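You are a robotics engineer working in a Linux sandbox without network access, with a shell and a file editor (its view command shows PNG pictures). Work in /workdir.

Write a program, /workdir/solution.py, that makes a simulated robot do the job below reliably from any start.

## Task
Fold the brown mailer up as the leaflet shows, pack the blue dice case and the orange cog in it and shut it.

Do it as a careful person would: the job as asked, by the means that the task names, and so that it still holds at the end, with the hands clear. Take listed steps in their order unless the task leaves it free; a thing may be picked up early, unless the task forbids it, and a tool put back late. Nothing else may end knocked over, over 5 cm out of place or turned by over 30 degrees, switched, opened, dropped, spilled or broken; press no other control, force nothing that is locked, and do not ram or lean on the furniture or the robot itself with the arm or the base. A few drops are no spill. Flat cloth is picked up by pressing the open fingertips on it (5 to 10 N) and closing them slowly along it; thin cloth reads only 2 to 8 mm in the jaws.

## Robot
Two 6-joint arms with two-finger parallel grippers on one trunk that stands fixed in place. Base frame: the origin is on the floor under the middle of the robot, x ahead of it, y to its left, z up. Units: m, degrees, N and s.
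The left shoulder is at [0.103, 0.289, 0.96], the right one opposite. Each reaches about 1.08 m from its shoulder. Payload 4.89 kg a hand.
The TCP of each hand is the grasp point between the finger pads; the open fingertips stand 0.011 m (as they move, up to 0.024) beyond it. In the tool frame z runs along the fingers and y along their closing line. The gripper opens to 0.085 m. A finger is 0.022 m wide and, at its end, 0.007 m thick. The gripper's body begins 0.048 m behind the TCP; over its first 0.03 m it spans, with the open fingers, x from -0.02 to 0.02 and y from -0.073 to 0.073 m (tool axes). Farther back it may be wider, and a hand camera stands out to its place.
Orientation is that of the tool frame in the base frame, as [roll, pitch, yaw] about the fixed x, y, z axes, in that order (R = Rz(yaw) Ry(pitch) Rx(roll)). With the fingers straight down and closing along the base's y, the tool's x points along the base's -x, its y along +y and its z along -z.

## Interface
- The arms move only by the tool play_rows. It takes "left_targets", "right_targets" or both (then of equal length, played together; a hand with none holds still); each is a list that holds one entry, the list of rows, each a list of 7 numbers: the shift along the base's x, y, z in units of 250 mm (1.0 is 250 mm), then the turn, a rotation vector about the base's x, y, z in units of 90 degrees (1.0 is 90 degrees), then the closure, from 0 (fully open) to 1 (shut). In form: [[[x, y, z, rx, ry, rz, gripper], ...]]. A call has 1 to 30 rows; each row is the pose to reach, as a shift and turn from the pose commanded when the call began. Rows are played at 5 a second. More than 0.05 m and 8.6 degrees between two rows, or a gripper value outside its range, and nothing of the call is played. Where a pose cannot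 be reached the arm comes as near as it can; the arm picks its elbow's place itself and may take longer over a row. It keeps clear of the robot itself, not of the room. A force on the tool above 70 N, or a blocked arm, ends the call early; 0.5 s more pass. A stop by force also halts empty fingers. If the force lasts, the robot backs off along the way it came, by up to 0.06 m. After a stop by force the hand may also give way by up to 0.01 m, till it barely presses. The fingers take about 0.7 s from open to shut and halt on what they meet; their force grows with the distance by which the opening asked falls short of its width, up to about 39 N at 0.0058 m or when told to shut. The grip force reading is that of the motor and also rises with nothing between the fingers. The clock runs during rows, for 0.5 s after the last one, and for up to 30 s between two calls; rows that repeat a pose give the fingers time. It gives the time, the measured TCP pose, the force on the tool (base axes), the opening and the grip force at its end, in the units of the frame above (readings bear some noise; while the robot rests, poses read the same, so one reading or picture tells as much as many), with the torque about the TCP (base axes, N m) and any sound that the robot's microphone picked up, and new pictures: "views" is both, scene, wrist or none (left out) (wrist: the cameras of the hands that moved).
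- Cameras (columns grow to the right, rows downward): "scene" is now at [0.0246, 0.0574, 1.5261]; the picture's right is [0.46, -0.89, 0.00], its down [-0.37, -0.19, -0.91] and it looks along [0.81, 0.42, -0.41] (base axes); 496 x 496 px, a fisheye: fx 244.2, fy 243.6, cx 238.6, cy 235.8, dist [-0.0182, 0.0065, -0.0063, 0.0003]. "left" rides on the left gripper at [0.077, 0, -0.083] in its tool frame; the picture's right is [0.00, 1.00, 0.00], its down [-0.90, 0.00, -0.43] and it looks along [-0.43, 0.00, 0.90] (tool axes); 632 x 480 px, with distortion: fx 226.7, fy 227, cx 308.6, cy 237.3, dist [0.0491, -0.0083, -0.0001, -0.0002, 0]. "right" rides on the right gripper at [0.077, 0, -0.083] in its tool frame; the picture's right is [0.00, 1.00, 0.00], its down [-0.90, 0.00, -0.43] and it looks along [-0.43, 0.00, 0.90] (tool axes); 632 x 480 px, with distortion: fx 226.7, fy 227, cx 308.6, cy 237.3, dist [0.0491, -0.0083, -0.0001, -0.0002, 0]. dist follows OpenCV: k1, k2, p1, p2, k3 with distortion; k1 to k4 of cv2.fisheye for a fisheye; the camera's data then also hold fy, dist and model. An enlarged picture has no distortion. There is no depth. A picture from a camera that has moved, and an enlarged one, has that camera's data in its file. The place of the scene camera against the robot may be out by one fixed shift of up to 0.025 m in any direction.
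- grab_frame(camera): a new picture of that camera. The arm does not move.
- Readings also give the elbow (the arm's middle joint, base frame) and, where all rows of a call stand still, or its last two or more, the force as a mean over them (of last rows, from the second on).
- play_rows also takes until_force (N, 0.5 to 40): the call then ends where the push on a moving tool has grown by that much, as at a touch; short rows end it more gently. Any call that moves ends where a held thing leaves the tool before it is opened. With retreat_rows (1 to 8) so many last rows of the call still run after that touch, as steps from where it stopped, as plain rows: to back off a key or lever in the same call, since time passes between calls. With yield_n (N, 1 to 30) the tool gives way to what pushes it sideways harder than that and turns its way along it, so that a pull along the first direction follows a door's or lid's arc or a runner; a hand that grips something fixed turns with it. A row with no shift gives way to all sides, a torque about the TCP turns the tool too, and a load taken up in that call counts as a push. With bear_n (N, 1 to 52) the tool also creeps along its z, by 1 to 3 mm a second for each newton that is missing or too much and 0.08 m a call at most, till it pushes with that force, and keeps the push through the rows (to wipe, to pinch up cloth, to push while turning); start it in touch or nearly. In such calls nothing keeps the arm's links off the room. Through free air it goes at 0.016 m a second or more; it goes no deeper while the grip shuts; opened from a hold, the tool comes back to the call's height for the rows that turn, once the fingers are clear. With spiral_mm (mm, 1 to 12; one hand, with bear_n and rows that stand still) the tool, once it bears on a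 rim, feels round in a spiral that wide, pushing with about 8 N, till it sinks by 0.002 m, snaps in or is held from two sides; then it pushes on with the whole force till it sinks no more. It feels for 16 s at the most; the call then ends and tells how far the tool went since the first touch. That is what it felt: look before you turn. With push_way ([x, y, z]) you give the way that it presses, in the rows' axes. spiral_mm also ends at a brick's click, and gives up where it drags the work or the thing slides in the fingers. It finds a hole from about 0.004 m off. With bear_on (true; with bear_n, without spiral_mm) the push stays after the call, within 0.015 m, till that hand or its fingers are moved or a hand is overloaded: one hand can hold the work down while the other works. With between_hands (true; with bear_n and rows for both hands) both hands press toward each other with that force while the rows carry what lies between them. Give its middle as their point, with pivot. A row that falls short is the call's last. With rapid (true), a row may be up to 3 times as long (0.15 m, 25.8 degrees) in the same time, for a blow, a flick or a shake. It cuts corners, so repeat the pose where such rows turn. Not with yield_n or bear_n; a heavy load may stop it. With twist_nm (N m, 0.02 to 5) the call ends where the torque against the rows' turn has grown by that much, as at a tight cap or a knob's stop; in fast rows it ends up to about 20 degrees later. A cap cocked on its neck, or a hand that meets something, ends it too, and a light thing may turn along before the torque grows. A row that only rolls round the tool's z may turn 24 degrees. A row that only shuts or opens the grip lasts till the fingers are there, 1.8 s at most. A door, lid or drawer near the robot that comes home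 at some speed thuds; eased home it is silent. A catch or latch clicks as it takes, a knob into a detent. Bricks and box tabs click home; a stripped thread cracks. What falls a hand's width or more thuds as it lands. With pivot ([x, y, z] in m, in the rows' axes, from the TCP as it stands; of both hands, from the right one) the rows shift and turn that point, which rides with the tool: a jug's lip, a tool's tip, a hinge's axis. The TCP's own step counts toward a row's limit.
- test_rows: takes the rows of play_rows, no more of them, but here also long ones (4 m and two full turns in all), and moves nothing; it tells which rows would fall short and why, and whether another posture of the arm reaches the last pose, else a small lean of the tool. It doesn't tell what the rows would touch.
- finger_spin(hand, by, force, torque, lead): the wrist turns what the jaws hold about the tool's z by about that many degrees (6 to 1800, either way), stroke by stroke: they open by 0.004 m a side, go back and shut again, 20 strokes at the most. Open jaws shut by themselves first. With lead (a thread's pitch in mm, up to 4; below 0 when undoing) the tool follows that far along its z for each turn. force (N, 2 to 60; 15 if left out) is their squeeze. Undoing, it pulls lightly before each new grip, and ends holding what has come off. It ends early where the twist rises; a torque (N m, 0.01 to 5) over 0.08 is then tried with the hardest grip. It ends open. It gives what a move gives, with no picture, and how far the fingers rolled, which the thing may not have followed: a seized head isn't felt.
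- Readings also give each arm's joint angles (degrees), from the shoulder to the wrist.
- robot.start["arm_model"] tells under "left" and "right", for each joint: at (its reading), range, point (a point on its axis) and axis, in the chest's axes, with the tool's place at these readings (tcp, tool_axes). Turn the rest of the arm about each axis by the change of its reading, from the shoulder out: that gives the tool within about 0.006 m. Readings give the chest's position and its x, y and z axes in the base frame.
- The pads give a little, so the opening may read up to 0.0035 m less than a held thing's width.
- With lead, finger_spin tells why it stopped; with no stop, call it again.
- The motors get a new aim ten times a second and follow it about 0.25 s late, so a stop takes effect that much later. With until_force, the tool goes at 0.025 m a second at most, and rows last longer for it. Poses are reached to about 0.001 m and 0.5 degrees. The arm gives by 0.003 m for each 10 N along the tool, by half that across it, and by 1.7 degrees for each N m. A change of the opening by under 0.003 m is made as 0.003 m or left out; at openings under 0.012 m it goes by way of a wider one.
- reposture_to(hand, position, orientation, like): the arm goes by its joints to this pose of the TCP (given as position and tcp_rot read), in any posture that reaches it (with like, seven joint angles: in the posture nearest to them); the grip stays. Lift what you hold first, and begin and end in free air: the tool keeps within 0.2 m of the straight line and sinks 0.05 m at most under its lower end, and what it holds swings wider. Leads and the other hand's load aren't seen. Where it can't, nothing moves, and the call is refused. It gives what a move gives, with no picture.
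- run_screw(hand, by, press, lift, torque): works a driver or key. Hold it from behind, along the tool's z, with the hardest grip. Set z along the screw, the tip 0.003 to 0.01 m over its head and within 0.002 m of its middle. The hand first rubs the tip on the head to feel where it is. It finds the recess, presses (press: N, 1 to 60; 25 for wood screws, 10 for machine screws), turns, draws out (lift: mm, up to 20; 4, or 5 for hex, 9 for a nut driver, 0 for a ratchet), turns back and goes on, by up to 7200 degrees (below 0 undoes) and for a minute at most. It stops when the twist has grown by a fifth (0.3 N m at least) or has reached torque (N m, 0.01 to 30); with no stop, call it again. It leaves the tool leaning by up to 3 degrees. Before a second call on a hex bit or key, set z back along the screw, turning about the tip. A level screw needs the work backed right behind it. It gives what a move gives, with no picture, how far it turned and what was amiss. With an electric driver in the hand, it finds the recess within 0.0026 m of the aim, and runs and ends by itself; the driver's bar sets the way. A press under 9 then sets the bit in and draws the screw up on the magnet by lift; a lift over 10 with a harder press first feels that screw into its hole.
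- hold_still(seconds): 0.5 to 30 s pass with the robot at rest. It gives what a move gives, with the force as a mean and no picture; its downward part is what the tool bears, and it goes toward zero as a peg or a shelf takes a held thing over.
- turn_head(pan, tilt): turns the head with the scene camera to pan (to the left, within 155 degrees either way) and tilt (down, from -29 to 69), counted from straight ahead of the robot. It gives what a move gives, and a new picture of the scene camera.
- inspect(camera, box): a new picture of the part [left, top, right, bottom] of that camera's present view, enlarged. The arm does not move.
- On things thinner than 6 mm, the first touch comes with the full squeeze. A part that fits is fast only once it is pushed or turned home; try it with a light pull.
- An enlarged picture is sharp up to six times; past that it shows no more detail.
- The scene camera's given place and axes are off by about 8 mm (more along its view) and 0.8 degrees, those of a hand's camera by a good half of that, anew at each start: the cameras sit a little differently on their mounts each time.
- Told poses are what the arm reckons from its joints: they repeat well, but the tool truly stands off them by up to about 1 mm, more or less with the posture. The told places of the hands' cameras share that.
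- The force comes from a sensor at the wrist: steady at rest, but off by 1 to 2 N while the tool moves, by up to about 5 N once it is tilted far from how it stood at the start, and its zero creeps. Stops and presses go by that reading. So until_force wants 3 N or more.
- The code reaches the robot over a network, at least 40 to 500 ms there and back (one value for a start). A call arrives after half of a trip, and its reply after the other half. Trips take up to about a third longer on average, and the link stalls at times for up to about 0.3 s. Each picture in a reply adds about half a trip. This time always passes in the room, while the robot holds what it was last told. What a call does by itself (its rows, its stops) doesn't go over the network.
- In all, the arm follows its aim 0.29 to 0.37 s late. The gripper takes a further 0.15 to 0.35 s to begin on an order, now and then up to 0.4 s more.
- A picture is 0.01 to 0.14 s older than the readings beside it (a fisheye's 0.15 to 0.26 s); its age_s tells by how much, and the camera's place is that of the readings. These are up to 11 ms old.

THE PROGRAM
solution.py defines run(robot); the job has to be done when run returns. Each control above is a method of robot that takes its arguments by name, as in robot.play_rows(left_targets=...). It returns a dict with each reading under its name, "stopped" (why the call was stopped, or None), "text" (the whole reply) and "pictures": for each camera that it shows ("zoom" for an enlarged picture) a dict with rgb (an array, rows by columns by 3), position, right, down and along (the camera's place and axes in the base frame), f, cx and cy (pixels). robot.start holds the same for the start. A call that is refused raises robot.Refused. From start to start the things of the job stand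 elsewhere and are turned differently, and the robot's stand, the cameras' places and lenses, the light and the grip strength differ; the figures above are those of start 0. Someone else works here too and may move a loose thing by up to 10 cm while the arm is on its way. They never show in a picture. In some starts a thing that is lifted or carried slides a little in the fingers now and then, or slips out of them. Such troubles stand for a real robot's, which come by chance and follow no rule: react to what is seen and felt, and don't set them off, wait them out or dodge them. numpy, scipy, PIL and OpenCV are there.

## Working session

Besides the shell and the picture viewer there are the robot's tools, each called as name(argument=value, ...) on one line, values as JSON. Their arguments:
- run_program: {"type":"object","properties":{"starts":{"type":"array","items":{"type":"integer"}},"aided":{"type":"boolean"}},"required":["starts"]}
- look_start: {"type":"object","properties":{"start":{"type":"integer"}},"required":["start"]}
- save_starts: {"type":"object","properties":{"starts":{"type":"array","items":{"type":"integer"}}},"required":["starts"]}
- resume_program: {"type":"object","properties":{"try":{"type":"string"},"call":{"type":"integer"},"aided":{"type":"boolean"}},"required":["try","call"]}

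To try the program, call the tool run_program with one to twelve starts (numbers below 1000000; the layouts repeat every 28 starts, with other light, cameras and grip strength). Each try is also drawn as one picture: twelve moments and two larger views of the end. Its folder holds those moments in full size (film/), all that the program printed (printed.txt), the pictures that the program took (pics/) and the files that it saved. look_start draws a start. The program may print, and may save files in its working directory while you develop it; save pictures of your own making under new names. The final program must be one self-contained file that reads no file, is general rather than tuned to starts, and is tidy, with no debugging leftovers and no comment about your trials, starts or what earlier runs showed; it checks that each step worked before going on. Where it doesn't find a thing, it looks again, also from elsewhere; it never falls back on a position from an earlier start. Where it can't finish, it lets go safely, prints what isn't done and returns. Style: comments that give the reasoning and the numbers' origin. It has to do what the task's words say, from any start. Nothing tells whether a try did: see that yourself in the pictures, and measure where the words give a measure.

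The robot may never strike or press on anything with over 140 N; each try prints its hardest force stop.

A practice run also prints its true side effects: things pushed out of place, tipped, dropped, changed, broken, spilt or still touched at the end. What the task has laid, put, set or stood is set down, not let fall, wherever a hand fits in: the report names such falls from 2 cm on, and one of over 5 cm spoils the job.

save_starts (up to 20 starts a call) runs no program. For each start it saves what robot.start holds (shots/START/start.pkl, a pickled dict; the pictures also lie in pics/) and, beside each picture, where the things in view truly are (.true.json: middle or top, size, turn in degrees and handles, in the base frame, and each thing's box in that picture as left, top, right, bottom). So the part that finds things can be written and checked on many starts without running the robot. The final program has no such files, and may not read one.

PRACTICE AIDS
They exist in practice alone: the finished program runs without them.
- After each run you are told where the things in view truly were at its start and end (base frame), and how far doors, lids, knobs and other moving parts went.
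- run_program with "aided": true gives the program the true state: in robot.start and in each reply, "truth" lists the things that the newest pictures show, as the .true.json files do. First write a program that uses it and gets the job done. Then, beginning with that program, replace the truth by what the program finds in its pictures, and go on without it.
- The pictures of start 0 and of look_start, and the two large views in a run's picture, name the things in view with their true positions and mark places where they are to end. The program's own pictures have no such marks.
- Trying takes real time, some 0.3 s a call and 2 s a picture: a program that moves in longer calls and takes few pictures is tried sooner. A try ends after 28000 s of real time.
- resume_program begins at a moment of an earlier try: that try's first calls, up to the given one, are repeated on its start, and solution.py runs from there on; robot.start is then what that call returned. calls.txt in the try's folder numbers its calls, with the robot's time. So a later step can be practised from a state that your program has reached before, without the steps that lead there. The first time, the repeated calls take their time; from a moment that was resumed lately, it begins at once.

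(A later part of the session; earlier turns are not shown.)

run_program(starts=[1,16,8,10], aided=true)

```text
start 1: the program ran to its end; ended at 337 s after 209 calls; force stops 0; side effects: none; picture: runs/036_start1/film.png
truly, at the start (base frame, m): brown mailer middle [0.577, 0.014, 0.741], turned 133.0 degrees; blue dice case middle [0.752, -0.289, 0.749], turned 148.0 degrees; brown mailer inside top [0.574, 0.012, 0.743], turned 133.0 degrees; orange cog middle [0.555, 0.327, 0.748], turned 54.0 degrees; brown mailer left lid wing middle [0.524, -0.178, 0.741], turned to 0.0 degrees (shut 90.0, open 0.0); brown mailer left back ear middle [0.592, -0.126, 0.741], turned to 0.0 degrees (shut 90.0, open 0.0); brown mailer lid middle [0.453, -0.101, 0.741], turned to -0.0 degrees (shut 90.0, open 0.0); brown mailer back wall middle [0.514, -0.044, 0.741], turned to -0.0 degrees (shut 90.0, open 0.0); brown mailer tuck flap middle [0.394, -0.155, 0.741], turned to -0.0 degrees (shut 90.0, open 0.0); brown mailer left outer wall middle [0.662, -0.077, 0.741], turned to -0.0 degrees (shut 90.0, open 0.0); brown mailer left wall top middle [0.685, -0.103, 0.741], turned to 0.0 degrees (shut 90.0, open 0.0); brown mailer left inner wall middle [0.709, -0.128, 0.741], turned to 0.0 degrees (shut 90.0, open 0.0); brown mailer right front ear middle [0.561, 0.155, 0.741], turned to -0.0 degrees (shut 90.0, open 0.0); brown mailer right lid wing middle [0.381, -0.024, 0.741], turned to 0.0 degrees (shut 90.0, open 0.0); brown mailer right back ear middle [0.438, 0.041, 0.741], turned to 0.0 degrees (shut 90.0, open 0.0); brown mailer left front ear middle [0.716, -0.012, 0.741], turned to -0.0 degrees (shut 90.0, open 0.0)
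truly, at the end (base frame, m): brown mailer middle [0.413, 0.022, 0.741], turned -91.0 degrees; blue dice case middle [0.588, -0.447, 0.749], turned 180.0 degrees; brown mailer inside top [0.417, 0.022, 0.743], turned -91.0 degrees; orange cog middle [0.594, 0.443, 0.748], turned 55.0 degrees; brown mailer left inner wall middle [0.417, 0.216, 0.742], turned to 0.0 degrees (shut 90.0, open 0.0); brown mailer left wall top middle [0.416, 0.182, 0.742], turned to 0.0 degrees (shut 90.0, open 0.0); brown mailer right inner wall middle [0.409, -0.172, 0.742], turned to -0.0 degrees (shut 90.0, open 0.0); brown mailer left lid wing middle [0.568, 0.124, 0.803], turned to 0.0 degrees (shut 90.0, open 0.0); brown mailer left back ear middle [0.495, 0.134, 0.757], turned to 0.0 degrees (shut 90.0, open 0.0); brown mailer left outer wall middle [0.416, 0.147, 0.742], turned to 0.0 degrees (shut 90.0, open 0.0)
truly, parts that move: brown mailer left lid wing turns from 90 (shut) to 0 (open) degrees: 0 at the start, 0 to 0 on the way, 0 at the end; brown mailer left back ear turns from 90 (shut) to 0 (open) degrees: 0 at the start, 0 to 0.1 on the way, 0 at the end; brown mailer lid turns from 90 (shut) to 0 (open) degrees: -0 at the start, -0 to 11.5 on the way, 0.6 at the end; brown mailer back wall turns from 90 (shut) to 0 (open) degrees: -0 at the start, -0.4 to 74.6 on the way, 31.6 at the end; brown mailer tuck flap turns from 90 (shut) to 0 (open) degrees: -0 at the start, -0 to 2.8 on the way, 1.4 at the end; brown mailer left outer wall turns from 90 (shut) to 0 (open) degrees: -0 at the start, -0 to 0.4 on the way, 0 at the end; brown mailer left wall top turns from 90 (shut) to 0 (open) degrees: 0 at the start, 0 to 0 on the way, 0 at the end; brown mailer left inner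 wall turns from 90 (shut) to 0 (open) degrees: 0 at the start, 0 to 0 on the way, 0 at the end
Stopped, because the mailer is not to be seen. Not done: folding the mailer, packing it, shutting it.

start 16: the program ran to its end; ended at 680 s after 382 calls; force stops 0; side effects: none; picture: runs/036_start16/film.png
truly, at the start (base frame, m): brown mailer middle [0.708, -0.007, 0.741], turned -172.0 degrees; blue dice case middle [0.606, -0.416, 0.749], turned -178.0 degrees; brown mailer inside top [0.708, -0.011, 0.743], turned -172.0 degrees; orange cog middle [0.878, 0.375, 0.748], turned 168.0 degrees; brown mailer right front ear middle [0.584, 0.061, 0.741], turned to -0.0 degrees (shut 90.0, open 0.0); brown mailer front wall middle [0.696, 0.077, 0.741], turned to 0.0 degrees (shut 90.0, open 0.0); brown mailer right outer wall middle [0.584, -0.024, 0.741], turned to -0.0 degrees (shut 90.0, open 0.0); brown mailer left front ear middle [0.809, 0.091, 0.741], turned to -0.0 degrees (shut 90.0, open 0.0); brown mailer right wall top middle [0.549, -0.029, 0.741], turned to -0.0 degrees (shut 90.0, open 0.0); brown mailer right inner wall middle [0.515, -0.034, 0.741], turned to -0.0 degrees (shut 90.0, open 0.0); brown mailer right lid wing middle [0.626, -0.19, 0.741], turned to 0.0 degrees (shut 90.0, open 0.0); brown mailer right back ear middle [0.606, -0.106, 0.741], turned to 0.0 degrees (shut 90.0, open 0.0); brown mailer left outer wall middle [0.831, 0.01, 0.741], turned to -0.0 degrees (shut 90.0, open 0.0); brown mailer back wall middle [0.719, -0.092, 0.741], turned to -0.0 degrees (shut 90.0, open 0.0); brown mailer left wall top middle [0.866, 0.014, 0.741], turned to 0.0 degrees (shut 90.0, open 0.0); brown mailer lid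 middle [0.731, -0.175, 0.741], turned to -0.0 degrees (shut 90.0, open 0.0)
truly, at the end (base frame, m): brown mailer middle [0.626, 0.007, 0.741], turned -90.0 degrees; blue dice case middle [0.635, -0.044, 0.752], turned -175.0 degrees; brown mailer inside top [0.63, 0.007, 0.743], turned -90.0 degrees; orange cog middle [0.626, 0.022, 0.751], turned 169.0 degrees
truly, parts that move: brown mailer right front ear turns from 90 (shut) to 0 (open) degrees: -0 at the start, -74.6 to 161.3 on the way, 89.5 at the end; brown mailer front wall turns from 90 (shut) to 0 (open) degrees: 0 at the start, -2.8 to 161.6 on the way, 89.3 at the end; brown mailer right outer wall turns from 90 (shut) to 0 (open) degrees: -0 at the start, -0 to 90.4 on the way, 89.6 at the end; brown mailer left front ear turns from 90 (shut) to 0 (open) degrees: -0 at the start, -74.6 to 161.5 on the way, 89.5 at the end; brown mailer right wall top turns from 90 (shut) to 0 (open) degrees: -0 at the start, -0 to 99.3 on the way, 86.8 at the end; brown mailer right inner wall turns from 90 (shut) to 0 (open) degrees: -0 at the start, -0 to 99.8 on the way, 92.6 at the end; brown mailer right lid wing turns from 90 (shut) to 0 (open) degrees: 0 at the start, 0 to 161.4 on the way, 93 at the end; brown mailer right back ear turns from 90 (shut) to 0 (open) degrees: 0 at the start, -77.5 to 165.9 on the way, 89.5 at the end
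The mailer is folded, packed and shut.

start 8: the program ran to its end; ended at 311 s after 209 calls; force stops 0; side effects: none; picture: runs/036_start8/film.png
truly, at the start (base frame, m): brown mailer middle [0.636, -0.125, 0.741], turned -43.0 degrees; blue dice case middle [0.671, -0.386, 0.749], turned 44.0 degrees; brown mailer inside top [0.638, -0.123, 0.743], turned -43.0 degrees; orange cog middle [0.555, 0.118, 0.748], turned 120.0 degrees; brown mailer right front ear middle [0.661, -0.265, 0.741], turned to -0.0 degrees (shut 90.0, open 0.0); brown mailer right inner wall middle [0.777, -0.258, 0.741], turned to 0.0 degrees (shut 90.0, open 0.0); brown mailer left back ear middle [0.61, 0.014, 0.741], turned to 0.0 degrees (shut 90.0, open 0.0); brown mailer left inner wall middle [0.494, 0.007, 0.741], turned to 0.0 degrees (shut 90.0, open 0.0); brown mailer right wall top middle [0.752, -0.235, 0.741], turned to 0.0 degrees (shut 90.0, open 0.0); brown mailer left wall top middle [0.519, -0.016, 0.741], turned to 0.0 degrees (shut 90.0, open 0.0); brown mailer left outer wall middle [0.544, -0.04, 0.741], turned to -0.0 degrees (shut 90.0, open 0.0); brown mailer right outer wall middle [0.727, -0.211, 0.741], turned to -0.0 degrees (shut 90.0, open 0.0); brown mailer left lid wing middle [0.675, 0.07, 0.741], turned to 0.0 degrees (shut 90.0, open 0.0); brown mailer front wall middle [0.577, -0.188, 0.741], turned to 0.0 degrees (shut 90.0, open 0.0); brown mailer left front ear middle [0.495, -0.109, 0.741], turned to -0.0 degrees (shut 90.0, open 0.0); brown mailer back wall middle [0.694, -0.063, 0.741], turned to -0.0 degrees (shut 90.0, open 0.0)
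truly, at the end (base frame, m): brown mailer middle [0.408, 0.011, 0.742], turned -90.0 degrees; blue dice case middle [0.591, -0.445, 0.749], turned 0.0 degrees; brown mailer inside top [0.412, 0.011, 0.743], turned -90.0 degrees; orange cog middle [0.589, 0.445, 0.748], turned 120.0 degrees; brown mailer left inner wall middle [0.409, 0.205, 0.742], turned to 0.0 degrees (shut 90.0, open 0.0); brown mailer right inner wall middle [0.408, -0.184, 0.742], turned to 0.0 degrees (shut 90.0, open 0.0); brown mailer left wall top middle [0.409, 0.17, 0.742], turned to 0.0 degrees (shut 90.0, open 0.0); brown mailer left lid wing middle [0.559, 0.115, 0.806], turned to 0.0 degrees (shut 90.0, open 0.0); brown mailer right wall top middle [0.408, -0.149, 0.742], turned to 0.1 degrees (shut 90.0, open 0.0); brown mailer left back ear middle [0.488, 0.124, 0.758], turned to 0.0 degrees (shut 90.0, open 0.0)
truly, parts that move: brown mailer right front ear turns from 90 (shut) to 0 (open) degrees: -0 at the start, -0 to -0 on the way, 0 at the end; brown mailer right inner wall turns from 90 (shut) to 0 (open) degrees: 0 at the start, 0 to 0 on the way, 0 at the end; brown mailer left back ear turns from 90 (shut) to 0 (open) degrees: 0 at the start, 0 to 0 on the way, 0 at the end; brown mailer left inner wall turns from 90 (shut) to 0 (open) degrees: 0 at the start, 0 to 0 on the way, 0 at the end; brown mailer right wall top turns from 90 (shut) to 0 (open) degrees: 0 at the start, 0 to 0.1 on the way, 0.1 at the end; brown mailer left wall top turns from 90 (shut) to 0 (open) degrees: 0 at the start, 0 to 0 on the way, 0 at the end; brown mailer left outer wall turns from 90 (shut) to 0 (open) degrees: -0 at the start, -0 to 0.1 on the way, 0 at the end; brown mailer right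 outer wall turns from 90 (shut) to 0 (open) degrees: -0 at the start, -0.1 to 0.1 on the way, 0 at the end
Stopped, because the back wall could not be raised. Not done: folding the mailer, packing it, shutting it.

start 10: the program ran to its end; ended at 491 s after 282 calls; force stops 0; side effects: none; picture: runs/036_start10/film.png
truly, at the start (base frame, m): brown mailer middle [0.747, 0.004, 0.741], turned 30.0 degrees; blue dice case middle [0.924, -0.231, 0.749], turned -162.0 degrees; brown mailer inside top [0.745, 0.007, 0.743], turned 30.0 degrees; orange cog middle [0.866, 0.292, 0.748], turned 150.0 degrees; brown mailer left front ear middle [0.69, -0.126, 0.741], turned to -0.0 degrees (shut 90.0, open 0.0); brown mailer tuck flap middle [0.623, 0.221, 0.741], turned to -0.0 degrees (shut 90.0, open 0.0); brown mailer left lid wing middle [0.571, 0.099, 0.741], turned to 0.0 degrees (shut 90.0, open 0.0); brown mailer lid middle [0.663, 0.151, 0.741], turned to -0.0 degrees (shut 90.0, open 0.0); brown mailer left inner wall middle [0.578, -0.093, 0.741], turned to 0.0 degrees (shut 90.0, open 0.0); brown mailer left wall top middle [0.608, -0.076, 0.741], turned to -0.0 degrees (shut 90.0, open 0.0); brown mailer left back ear middle [0.606, 0.02, 0.741], turned to 0.0 degrees (shut 90.0, open 0.0); brown mailer left outer wall middle [0.638, -0.058, 0.741], turned to -0.0 degrees (shut 90.0, open 0.0); brown mailer front wall middle [0.789, -0.07, 0.741], turned to 0.0 degrees (shut 90.0, open 0.0); brown mailer back wall middle [0.704, 0.078, 0.741], turned to -0.0 degrees (shut 90.0, open 0.0); brown mailer right lid wing middle [0.754, 0.203, 0.741], turned to 0.0 degrees (shut 90.0, open 0.0); brown mailer right back ear middle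 [0.804, 0.133, 0.741], turned to 0.0 degrees (shut 90.0, open 0.0)
truly, at the end (base frame, m): brown mailer middle [0.682, -0.001, 0.741], turned -90.0 degrees; blue dice case middle [0.79, -0.445, 0.749], turned -180.0 degrees; brown mailer inside top [0.686, -0.001, 0.743], turned -90.0 degrees; orange cog middle [0.791, 0.445, 0.748], turned 150.0 degrees
truly, parts that move: brown mailer left front ear turns from 90 (shut) to 0 (open) degrees: -0 at the start, -74.1 to 161.3 on the way, 89.5 at the end; brown mailer tuck flap turns from 90 (shut) to 0 (open) degrees: -0 at the start, -0 to 2.8 on the way, 1 at the end; brown mailer left lid wing turns from 90 (shut) to 0 (open) degrees: 0 at the start, 0 to 0 on the way, 0 at the end; brown mailer lid turns from 90 (shut) to 0 (open) degrees: -0 at the start, -2.1 to 10.7 on the way, 0.5 at the end; brown mailer left inner wall turns from 90 (shut) to 0 (open) degrees: 0 at the start, 0 to 99.6 on the way, 93.2 at the end; brown mailer left wall top turns from 90 (shut) to 0 (open) degrees: -0 at the start, -0.5 to 99 on the way, 86.1 at the end; brown mailer left back ear turns from 90 (shut) to 0 (open) degrees: 0 at the start, -77.5 to 165.1 on the way, 89.5 at the end; brown mailer left outer wall turns from 90 (shut) to 0 (open) degrees: -0 at the start, -0 to 90.4 on the way, 89.6 at the end
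Stopped, because the tabs of the right side wall did not click. Not done: folding the mailer, packing it, shutting it.
```

```bash
cd /workdir; ls; ls runs 2>/dev/null | tail -20; wc -l src/*.py; cat lg.py
```

```text
__pycache__
cam.py
ed.py
flt.sh
lg.py
lib.py
mk.sh
model.py
mont.py
notes
old
ph1.py
ph2.py
pics
runs
shots
solution.py
src
start0
sur.py
t.py
t2.py
032_start0
032_start1
032_start5
033_start1
033_start16
033_start22
033_start27
033_start5
033_start8
034_start16
035_start1
035_start10
035_start16
035_start27
035_start5
035_start8
036_start1
036_start10
036_start16
036_start8
  317 src/a_core.py
  253 src/b_vision.py
  384 src/c_rig.py
  352 src/d_fold.py
   80 src/dev.py
  249 src/e_shut.py
 1635 total
#!/usr/bin/env python3
# lg.py RUN [from-regex [to-regex]] [-g regex]
import sys,re,glob
a=sys.argv[1:];g=None
if '-g' in a: i=a.index('-g');g=a[i+1];a=a[:i]+a[i+2:]
d=sorted(glob.glob(f'runs/*{a[0]}'))[-1];on=len(a)<2 or a[1]=='';last=None
for l in open(d+'/log.txt'):
    l=l.rstrip()
    if not on and re.search(a[1],l): on=True
    elif on and len(a)>2 and re.search(a[2],l): break
    if not on: continue
    if re.match(r'\d+ stand_aside|   pic|  > search',l) or 'as much as was asked' in l or 'every row is in' in l: continue
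    if g and not re.search(g,l): continue
    l=re.sub(r'np.float64\((.*?)\)',r'\1',l);l=re.sub(r' STATE.*','',l);l=l.replace(', ',',');l=re.sub(r'\.0(?=\D)','',l);l=re.sub(r' t=\d+ +',' ',l)
    if l.startswith('     #'):
        now=dict(re.findall(r'(\w+)=(-?\d+)',l));rest=re.sub(r'\w+=-?\d+ ','',l[6:]).strip()
        ch={k:v for k,v in now.items() if (last or {}).get(k)!=v};last={**(last or {}),**now}
        l='   # '+' '.join(f'{k}={v}' for k,v in ch.items())+' '+rest.replace('mailer','m')
    print(l[:230])
```

```bash
cd /workdir; cat src/a_core.py
```

```text
"""Fold a die-cut mailer, pack a dice case and a cog in it, and shut it.

Lengths are in mm, angles in degrees, forces in N. Most moves are written in the
mailer's frame: the origin lies on the table under the middle of its floor, X runs
along the long walls, Y from the front wall to the lid, Z up. The mailer is first
turned with its front wall to the robot, so that X is the robot's right and each
hand has one end of it to itself.

Three facts shape the folding:
- 3 mm card cannot be picked off the table. So the long walls are started at the
  table's edge, and the side strips by tipping the mailer up.
- A crease keeps only about 0.6 of the angle it was bent to, a little more after
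  some seconds under load. What has to stand upright is bent to about 160 degrees.
- The mailer weighs next to nothing, so one hand holds it while the other folds.
"""
import re

import cv2
import numpy as np
from scipy.spatial.transform import Rotation

# ---------------------------------------------------------------- the things

TABLE_HEIGHT = 740.0    # a standard table; good enough to look, then set by touch

# The mailer's measures, taken from enlarged pictures of the flat blank.
CARD = 3.0              # thickness; a crease turns about the card's middle
WALL_Y = 54.0           # creases of the front and the back wall
WALL_HEIGHT = 63.0
EAR_X = 90.0            # creases of the four ears
SIDE_X = 93.0           # creases of the side strips (outer wall, top, inner wall)
WING_X = 82.0           # creases of the lid's wings
LID_LENGTH = 104.4
TUCK_LENGTH = 56.0
NOTCH = (138.0, 55.5)   # the hollow corner between an ear and a side strip

STRIP_OUTLINE = [(145, -55.5), (156, -55.5), (157, -51), (223.5, -48), (223.5, -38),
                 (227, -36), (227, -20), (223.5, -18), (223.5, 18), (227, 20), (227, 36),
                 (223.5, 38), (223.5, 48), (157, 51)]
HALF_OUTLINE = ([(12, -116.7), (90, -116.7), (91, -114), (113, -112.5), (138, -99.5),
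                 (138, -55.5)] + STRIP_OUTLINE +
                [(156, 55.5), (138, 55.5), (138, 99.5), (113, 112.5), (104, 125), (118, 137),
                 (127, 148), (135.5, 163), (135.5, 195), (82, 213.5), (77, 221.4), (77, 258),
                 (74.5, 267), (68, 274.5), (58, 277.3), (0, 277.3)])


class Trouble(Exception):
    """A step did not work."""


# ------------------------------------------------------------------ geometry

def sin(degrees):
    return np.sin(np.radians(degrees))


def cos(degrees):
    return np.cos(np.radians(degrees))


def wrap(angle, period=360):
    return (angle + period / 2) % period - period / 2


def about(axis, angle):
    return Rotation.from_euler(axis, angle, degrees=True)


def vec(*values):
    return np.array(values, float)


class Pose:
    """A frame: its origin and its turn. Calling it maps points out of it."""

    def __init__(self, origin=(0, 0, 0), turn=None):
        self.origin = np.array(origin, float)
        self.turn = Rotation.identity() if turn is None else turn

    def __call__(self, points):
        return np.asarray(points, float) @ self.turn.as_matrix().T + self.origin

    def __mul__(self, other):
        return Pose(self(other.origin), self.turn * other.turn)

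    def inv(self):
        return Pose(-self.turn.inv().apply(self.origin), self.turn.inv())

    @property
    def yaw(self):
        x, y, _ = self.turn.apply([1, 0, 0])
        return np.degrees(np.arctan2(y, x))

    def toward(self, goal, share):
        swing = (goal.turn * self.turn.inv()).as_rotvec()
        return Pose(self.origin + (goal.origin - self.origin) * share,
                    Rotation.from_rotvec(swing * share) * self.turn)

    def near(self, other, distance, angle):
        return (np.linalg.norm(self.origin - other.origin) < distance
                and abs(wrap(self.yaw - other.yaw)) < angle)


def level(x, y, yaw=0.0, z=0.0):
    return Pose((x, y, z), about('z', yaw))


# --------------------------------------------------------------- the grippers

HANDS = ('left', 'right')
OTHER = {'left': 'right', 'right': 'left'}
SIDE = {'left': -1, 'right': 1}     # the sign of X at a hand's end of the mailer
OPEN = 85.0
FINGER_HALF_WIDTH = 11.0
FINGER_THICKNESS = 7.5
ARM_GIVE = 0.45                     # mm that the loaded arm gives for each N
FRONT = -90                         # the azimuth that points to the robot


def tip_length(gap):
    """From the TCP to the fingertips, which swing on 57.5 mm links: 11 mm open, 24 shut."""
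    return np.sqrt(57.5 ** 2 - (37 - (OPEN - gap) / 2) ** 2) - 33


def lean(azimuth=0, angle=0, camera=FRONT):
    """Fingers down with the hand's camera toward `camera`, then leaned toward `azimuth`."""
    down = about('z', camera) * about('x', 180)
    axis = vec(-sin(azimuth), cos(azimuth), 0)
    return Rotation.from_rotvec(np.radians(angle) * axis) * down


def lean_by(side, outward, back, camera=FRONT):
    """A lean given in its two parts for the right hand, and mirrored for the left."""
    azimuth = np.degrees(np.arctan2(back, side * outward))
    return lean(azimuth, np.hypot(outward, back), FRONT + side * (camera - FRONT))


def bulge(turn, direction):
    """How far the shut fingertips stand out from their middle in a direction."""
    x, y, _ = np.abs(turn.inv().apply(direction))
    return FINGER_HALF_WIDTH * x + FINGER_THICKNESS * y


DOWN = lean()


class To:
    """A waypoint: the point between the fingertips, the tool's turn and the opening.

    What is left out stays as it was. With `by`, a point of the fingers (tool axes,
    from the tips' middle) goes to the place instead.
    """

    def __init__(self, tip=None, turn=None, gap=None, by=None):
        self.tip = None if tip is None else np.array(tip, float)
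        self.turn = turn
        self.gap = gap
        if by is not None:
            self.tip -= turn.apply(by)

    def shifted(self, x, y, z):
        return To(self.tip + (x, y, z), self.turn, self.gap)

    def after(self, last):
        tip, gap = self.tip, last.gap if self.gap is None else self.gap
        if tip is None:
            # Jaws open later than the arm moves, so it does not follow the receding tips.
            recede = max(0, tip_length(last.gap) - tip_length(gap))
            tip = last.tip - last.turn.apply([0, 0, recede])
        return To(tip, last.turn if self.turn is None else self.turn, gap)

    def toward(self, goal, share):
        pose = Pose(self.tip, self.turn).toward(Pose(goal.tip, goal.turn), share)
        return To(pose.origin, pose.turn, self.gap + (goal.gap - self.gap) * share)

    @property
    def tcp(self):
        return Pose(self.tip - self.turn.apply([0, 0, tip_length(self.gap)]), self.turn)


def pause(seconds):
    """Waypoints that stand still; rows are played five a second."""
    return [To()] * round(seconds * 5)


class Arms:
    """Moves the fingertips along waypoints that are given in `frame`."""

    MAX_ROWS = 30
    MAX_TURN = 7.0      # a row may turn 8.6 degrees

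    def __init__(self, robot):
        self.robot = robot
        self.reply = robot.start
        self.frame = Pose()
        self.heard = ''
        self.aim = {hand: self.measured(hand) for hand in HANDS}
        self.gap = {hand: min(OPEN, self.width(hand)) for hand in HANDS}

    def measured(self, hand):
        turn = Rotation.from_euler('xyz', self.reply[hand + '_tcp_rot'], degrees=True)
        return Pose(np.array(self.reply[hand + '_position']) * 1000, turn)

    def width(self, hand):
        return self.reply[hand + '_grip_width'] * 1000

    def force(self, hand):
        return self.frame.turn.inv().apply(self.reply[hand + '_contact_force'])

    def _as_waypoint(self, hand, tcp):
        pose = self.frame.inv() * tcp
        return To(pose((0, 0, tip_length(self.gap[hand]))), pose.turn, self.gap[hand])

    def at(self, hand):
        """Where the fingertips are."""
        return self._as_waypoint(hand, self.measured(hand))

    def aimed_at(self, hand):
        """Where the fingertips were last sent."""
        return self._as_waypoint(hand, self.aim[hand])

    def wait(self, seconds):
        self.reply = self.robot.hold_still(seconds=seconds)

    def go(self, hand, way, **options):
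        return self.go_both({hand: way}, **options)

    def go_both(self, ways, step=30, carrying=False, **options):
        """Play the ways together. Returns 'touch' or 'slip' if that ended them early."""
        rows = self._rows(ways, step)
        while rows:
            stop, played = self._play(rows[:self.MAX_ROWS], options)
            # A flap that springs out from between the open jaws also counts as lost.
            if stop == 'touch' or (stop == 'slip' and carrying):
                return stop
            rows = rows[played:]
        return None

    def bear_down(self, hand, force):
        """Press straight down, and keep pressing till the hand is moved."""
        self.go(hand, pause(1.4), bear_n=force, push_way=[0, 0, -1], bear_on=True)

    def come_free(self, hand, way, **options):
        """Leave a hold. The aim, only guessed under load, is known again in free air."""
        self.go(hand, way, **options)
        self.aim[hand] = self.measured(hand)

    def _rows(self, ways, step):
        """Cut the ways into rows of at most `step` mm: {hand: (TCP pose, opening)} each."""
        rows = []
        now = {hand: self.aimed_at(hand) for hand in ways}
        stride = np.zeros((len(ways), 3))
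        for i in range(max(map(len, ways.values()))):
            goal = {hand: (way[i] if i < len(way) else To()).after(now[hand])
                    for hand, way in ways.items()}
            need = [np.linalg.norm(goal[hand].tip - now[hand].tip) / step for hand in ways]
            need += [np.degrees((goal[hand].turn * now[hand].turn.inv()).magnitude())
                     / self.MAX_TURN for hand in ways]
            count = max(1, int(np.ceil(max(need) - 1e-6)))
            # The arm lags by up to two rows and would cut a fast corner, so it waits there.
            last, stride = stride, np.array([goal[h].tip - now[h].tip for h in ways]) / count
            jolt = np.minimum(*np.linalg.norm([last, stride - last], axis=-1)).max()
            rows += rows[-1:] * int(jolt // 14)
            for k in range(1, count + 1):
                row = {}
                for hand in ways:
                    to = now[hand].toward(goal[hand], k / count)
                    row[hand] = (self.frame * to.tcp, to.gap)
                rows.append(row)
            now = goal
        return rows

    def _play(self, rows, options):
        """One call of play_rows. Returns why it stopped and how many rows are done."""
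        targets = {}
        for hand in rows[0]:
            start = self.aim[hand]
            targets[hand + '_targets'] = [[
                [*((pose.origin - start.origin) / 250).tolist(),
                 *((pose.turn * start.turn.inv()).as_rotvec() / (np.pi / 2)).tolist(),
                 float(np.clip(1 - gap / OPEN, 0, 1))]
                for pose, gap in (row[hand] for row in rows)]]
        self.reply = self.robot.play_rows(**targets, **options)
        text, stopped = self.reply['text'], self.reply['stopped']
        self.heard += ' '.join(re.findall(r'heard:(.*)', text))

        stop_row = re.search(r'stopped in row (\d+)', text)
        played = int(stop_row.group(1)) if stopped and stop_row else len(rows)
        touched = bool(stopped) and 'as much as was asked' in text
        for hand, (pose, gap) in rows[played - 1].items():
            now, load = self.measured(hand), np.array(self.reply[hand + '_contact_force'])
            self.gap[hand] = gap
            if touched:     # the aim stays on the row's line
                before = rows[played - 2][hand][0] if played > 1 else self.aim[hand]
                line = pose.origin - before.origin
                share = (now.origin - pose.origin) @ line / max(line @ line, 1e-9)
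                self.aim[hand] = Pose(pose.origin + share * line, pose.turn)
            elif stopped:
                self.aim[hand] = now
            elif 'bear_n' in options:
                self.aim[hand] = Pose(now.origin - ARM_GIVE * load, now.turn)
            elif np.linalg.norm(now.origin - pose.origin) > 15 + ARM_GIVE * np.linalg.norm(load):
                self.aim[hand] = now
                raise Trouble(f'the {hand} hand does not reach its place')
            else:
                # Rows count from the last aim, so an error in it would stay for good.
                # In free air it is drawn toward where the hand is, which scatters a little.
                self.aim[hand] = pose.toward(now, 0.35 if np.linalg.norm(load) < 2 else 0)
        if not stopped:
            return None, played
        if 'held thing' in text:
            return 'slip', max(1, played - 1)
        if touched:
            return 'touch', played
        raise Trouble(f'a move was stopped: {stopped}')
```

```bash
cd /workdir; cat src/b_vision.py
```

```text
# -------------------------------------------------------------------- seeing

class View:
    """A picture with its camera. `bias` maps true places to where the camera puts them."""

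    def __init__(self, picture, bias=None):
        self.picture = picture
        self.bias = bias or Pose()
        self.eye = self.bias.inv()(np.array(picture['position']) * 1000)
        self.rgb = picture['rgb'].astype(np.float32) + 4    # keeps black out of the logarithm
        # Light and colour cast vary, so colours are taken against the white table,
        # which makes up the brightest part of every picture.
        pixels = self.rgb[::4, ::4].reshape(-1, 3)
        grey = pixels.min(axis=1)
        self.rgb /= np.median(pixels[grey >= np.percentile(grey, 80)], axis=0)

    def pixels(self, points):
        camera = self.picture
        ray = self.bias(points) / 1000 - camera['position']
        x, y, z = (ray @ np.array(camera[axis]) for axis in ('right', 'down', 'along'))
        k = camera.get('dist')
        if camera.get('model') == 'fisheye':
            radius = np.maximum(np.hypot(x, y), 1e-9)
            angle = np.arctan2(radius, z)
            scale = angle * np.polyval([*k[::-1], 1], angle ** 2) / radius
            u, v = x * scale, y * scale
        else:
            u, v = x / np.maximum(z, 1e-3), y / np.maximum(z, 1e-3)
            if k is not None:
                r2 = np.minimum(u * u + v * v, 4)    # past the picture the polynomial folds back
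                scale = np.polyval([k[4], k[1], k[0], 1], r2)
                u, v = (u * scale + 2 * k[2] * u * v + k[3] * (r2 + 2 * u * u),
                        v * scale + 2 * k[3] * u * v + k[2] * (r2 + 2 * v * v))
        return (u * camera['f'] + camera['cx'],
                v * camera.get('fy', camera['f']) + camera['cy'])

    def colours(self, grid):
        """The colours at a two-dimensional array of points; black outside the picture."""
        u, v = (np.clip(a, -9, 9999).astype(np.float32) for a in self.pixels(grid))
        return cv2.remap(self.rgb, u, v, cv2.INTER_LINEAR, borderValue=(0.02, 0.02, 0.02))


def plane(xs, ys, z):
    """A level grid of points; rows run along y and columns along x."""
    x, y = np.meshgrid(xs, ys)
    return np.stack([x, y, np.full(x.shape, float(z))], axis=-1)


def ratio(colours, one, other):
    return np.log(colours[..., 'rgb'.index(one)] / colours[..., 'rgb'.index(other)])


# Against the table, log(red / blue) is 0.36 for the card and -0.84 for the dice case;
# log(red / green) is 0.14 for the card and 0.63 for the cog. The limits lie between.
# The brightness limits keep out the black grippers and the dark floor.

def is_table(colours):
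    return (np.abs(ratio(colours, 'r', 'b')) < 0.18) & (colours[..., 1] > 0.5)


def is_card(colours):
    return ((ratio(colours, 'r', 'b') > 0.2) & (ratio(colours, 'r', 'g') < 0.4)
            & (colours[..., 0] > 0.3))


def is_blue(colours):
    return (ratio(colours, 'r', 'b') < -0.5) & (colours[..., 2] > 0.22)


def is_orange(colours):
    return (ratio(colours, 'r', 'g') > 0.42) & (colours[..., 0] > 0.3)


class Thing:
    def __init__(self, name, length, width, height, has_colour):
        self.name = name
        self.length, self.width, self.height = length, width, height
        self.has_colour = has_colour
        self.round = length == width


CASE = Thing('the blue dice case', 58, 40, 18, is_blue)
COG = Thing('the orange cog', 51, 51, 17, is_orange)


def edges(line, height, side=1):
    """Samples of an upright face of the mailer, every 4 mm: x, y, outward normal, height.

    The line runs counter-clockwise at the right end; side = -1 mirrors it.
    """
    samples = []
    for a, b in zip(np.array(line[:-1], float), np.array(line[1:], float)):
        length = np.linalg.norm(b - a)
        along = (b - a) / length
        for distance in np.arange(4, length - 3.9, 4):      # corners are blurred
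            samples.append([*(a + along * distance), along[1], -along[0], height])
    return np.array(samples) * (side, 1, side, 1, 1)


def both_ends(line, height):
    return np.vstack([edges(line, height, side) for side in (-1, 1)])


FLAT_BLANK = both_ends(HALF_OUTLINE, CARD)
FLAT_STRIPS = both_ends(STRIP_OUTLINE, CARD)


def raised_mailer(rolled=()):
    """The edges that show against the table once the long walls stand."""
    parts = [edges([(-88, -55.5), (88, -55.5)], 64.2)]
    for hand in HANDS:
        if hand in rolled:
            parts.append(edges([(94.5, -52), (94.5, 52)], 66.2, SIDE[hand]))
        else:
            parts.append(edges(STRIP_OUTLINE, CARD, SIDE[hand]))
    return np.vstack(parts)


def silhouette(model, eye):
    """A face that is turned to the eye ends at its foot, any other at its top."""
    normals = np.c_[model[:, 2:4], np.zeros(len(model))]
    facing = np.sum((eye[:2] - model[:, :2]) * model[:, 2:4], axis=1) > 0
    return np.c_[model[:, :2], np.where(facing, 0, model[:, 4])], normals


def search_mailer(view, model, guess, reach, turns):
    """Try all places within `reach` of a guess, at the given turns, for the pose that has
    card just inside the model's edges and table just outside."""
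    cell, half = 4, 76      # the blank reaches 290 mm from the middle of its floor
    points, normals = silhouette(model, guess.inv()(view.eye))
    span = np.arange(-(reach // cell) - half, reach // cell + half + 1) * cell
    layers = []
    for height, chosen in ((0, points[:, 2] <= CARD), (points[:, 2].max(), points[:, 2] > CARD)):
        if chosen.any():
            colours = view.colours(guess(plane(span, span, height)))
            layers.append((is_card(colours).astype(np.float32) - is_table(colours), chosen))
    best_score, best = -np.inf, guess
    for turn in turns:
        score = 0
        for evidence, chosen in layers:
            pattern = np.zeros((2 * half + 1, 2 * half + 1), np.float32)
            for depth in (-9, -5, 5, 9):
                spots = about('z', turn).apply(points[chosen] + depth * normals[chosen])
                column, row = (np.rint(spots[:, :2] / cell).astype(int) + half).T
                np.add.at(pattern, (row, column), -np.sign(depth))
            score = score + cv2.matchTemplate(evidence, pattern, cv2.TM_CCORR)
        _, top, _, (column, row) = cv2.minMaxLoc(score)
        if top > best_score:
            best_score, best = top, guess * level(span[column + half], span[row + half], turn)
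    return best


def edge_offsets(view, pose, points, normals, reach):
    """How far outward of each point the card gives way to table; NaN where it doesn't."""
    cell, band = 0.5, 8     # each side of an edge is judged over 4 mm
    along = np.arange(-reach - cell * band, reach + cell * band, cell) + cell / 2
    colours = view.colours(pose(points[:, None] + normals[:, None] * along[:, None]))
    sums = np.pad(np.cumsum(colours, axis=1), ((0, 0), (1, 0), (0, 0)))
    means = (sums[:, band:] - sums[:, :-band]) / band
    inside, outside = means[:, :-band], means[:, band:]
    # Red minus blue is nil on the table, in shadow too, and mixes linearly across an edge.
    drop = (inside[..., 0] - inside[..., 2]) - (outside[..., 0] - outside[..., 2])
    best = np.argmax(drop * (is_card(inside) & is_table(outside)), axis=1)
    rows = np.arange(len(points))
    found = is_card(inside[rows, best]) & is_table(outside[rows, best])
    return np.where(found, best * cell - reach, np.nan)


def fit_mailer(view, model, pose, may_tilt=False):
    """Draw the model onto the edges in the picture. Returns None if too few agree."""
    free = list(range(6)) if may_tilt else [0, 1, 5]
    for reach, tolerance in ((14, 6), (10, 3), (6, 1.5), (4, 1), (4, 1)):
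        eye = pose.inv()(view.eye)
        points, normals = silhouette(model, eye)
        offsets = edge_offsets(view, pose, points, normals, reach)
        seen = ~np.isnan(offsets)
        points, normals, offsets = points[seen], normals[seen], offsets[seen]
        # A point that rises is seen to shift away from the eye.
        rays = points - eye
        effect = np.c_[normals[:, :2], -np.sum(normals * rays, axis=1) / rays[:, 2]]
        system = np.c_[effect, np.cross(points, effect) / 100][:, free]
        change = np.zeros(len(free))
        for _ in range(6):
            weights = 1 / (1 + ((offsets - system @ change) / tolerance) ** 2)
            weighted = system.T * weights
            change = np.linalg.solve(weighted @ system + 0.01 * np.eye(len(free)),
                                     weighted @ offsets)
        move = np.zeros(6)
        move[free] = change
        pose = pose * Pose(move[:3], Rotation.from_rotvec(move[3:] / 100))
    # A hand may hide much, but what is left has to fix both X and Y.
    agreeing = normals[np.abs(offsets - system @ change) < 1.5]
    share = np.sum(agreeing[:, :2] ** 2, axis=0) / np.sum(model[:, 2:4] ** 2, axis=0)
    return pose if share.min() > 0.25 else None


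def find_table(view, height):
    """The table's frame: origin on its front edge, X to the robot's right, Y across it."""
    band = 6
    xs, ys = np.arange(200.0, 750), np.arange(-280.0, 281, 8)
    colours = cv2.blur(view.colours(plane(xs, ys, height)), (band, 1))
    # The floor can be as pale as the table in shade, so the edge is known by its step.
    behind, before = colours[:, band:], colours[:, :-band]
    step = (behind - before)[..., 2] * (is_table(behind) & (behind[..., 2] > 0.65))
    peaks = (step > 0.25) & (step == cv2.dilate(step, np.ones((1, 4 * band + 1), np.uint8)))
    row, column = np.nonzero(peaks)
    if len(row) == 0:
        return None
    found, ys = xs[column] + band / 2 - 0.5, ys[row]
    # The blank and the fingers make such steps too, but no line across the whole view.
    lines = [(slope, x) for slope in np.arange(-0.1, 0.11, 0.02) for x in xs[::3]]
    slope, x = max(lines, key=lambda line: np.sum(np.abs(found - np.polyval(line, ys)) < 4))
    for tolerance in (6, 3):
        on_line = np.abs(found - x - slope * ys) < tolerance
        if on_line.sum() < 25:
            return None
        slope, x = np.polyfit(ys[on_line], found[on_line], 1)
    return level(x, 0, FRONT - np.degrees(np.arctan(slope)), height)


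def find_thing(view, thing, frame, xs, ys, base=0.0):
    """The pose of a thing (X along its length) that rests `base` high in a part of `frame`."""
    top = base + thing.height
    colours = view.colours(frame(plane(xs, ys, top)))
    cell = xs[1] - xs[0]
    mask = cv2.morphologyEx(thing.has_colour(colours).astype(np.uint8), cv2.MORPH_CLOSE,
                            np.ones((3, 3), np.uint8))
    ground = is_table(colours) | is_card(colours)
    eye = frame.inv()(view.eye)
    best_error, best = 0.8, None
    for contour in cv2.findContours(mask, cv2.RETR_EXTERNAL, cv2.CHAIN_APPROX_SIMPLE)[0]:
        hull = cv2.convexHull(contour)
        if cv2.contourArea(hull) * cell ** 2 < 0.25 * thing.length * thing.width:
            continue
        blob = cv2.fillConvexPoly(np.zeros_like(mask), hull, 1)
        ring = cv2.dilate(blob, np.ones((2 * int(12 / cell) + 1,) * 2, np.uint8)) > blob
        if ground[ring].mean() < 0.3:       # not on the table: an arm's cap, the next bench
            continue
        # The outline also holds the sides that face the eye. The footprint is what it has
        # in common when cast on the level of the top and on that of the base.
        upper = hull[:, 0] * cell + (xs[0], ys[0])
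        lower = eye[:2] + (upper - eye[:2]) * (eye[2] - base) / (eye[2] - top)
        area, print_ = cv2.intersectConvexConvex(upper.astype(np.float32),
                                                 lower.astype(np.float32))
        if area <= 0:
            continue
        (x, y), (a, b), angle = cv2.minAreaRect(print_)
        error = abs(np.log(max(a, b) / thing.length)) + abs(np.log(min(a, b) / thing.width))
        if error < best_error:
            best_error, best = error, frame * level(x, y, angle if a > b else angle + 90, base)
    return best
```

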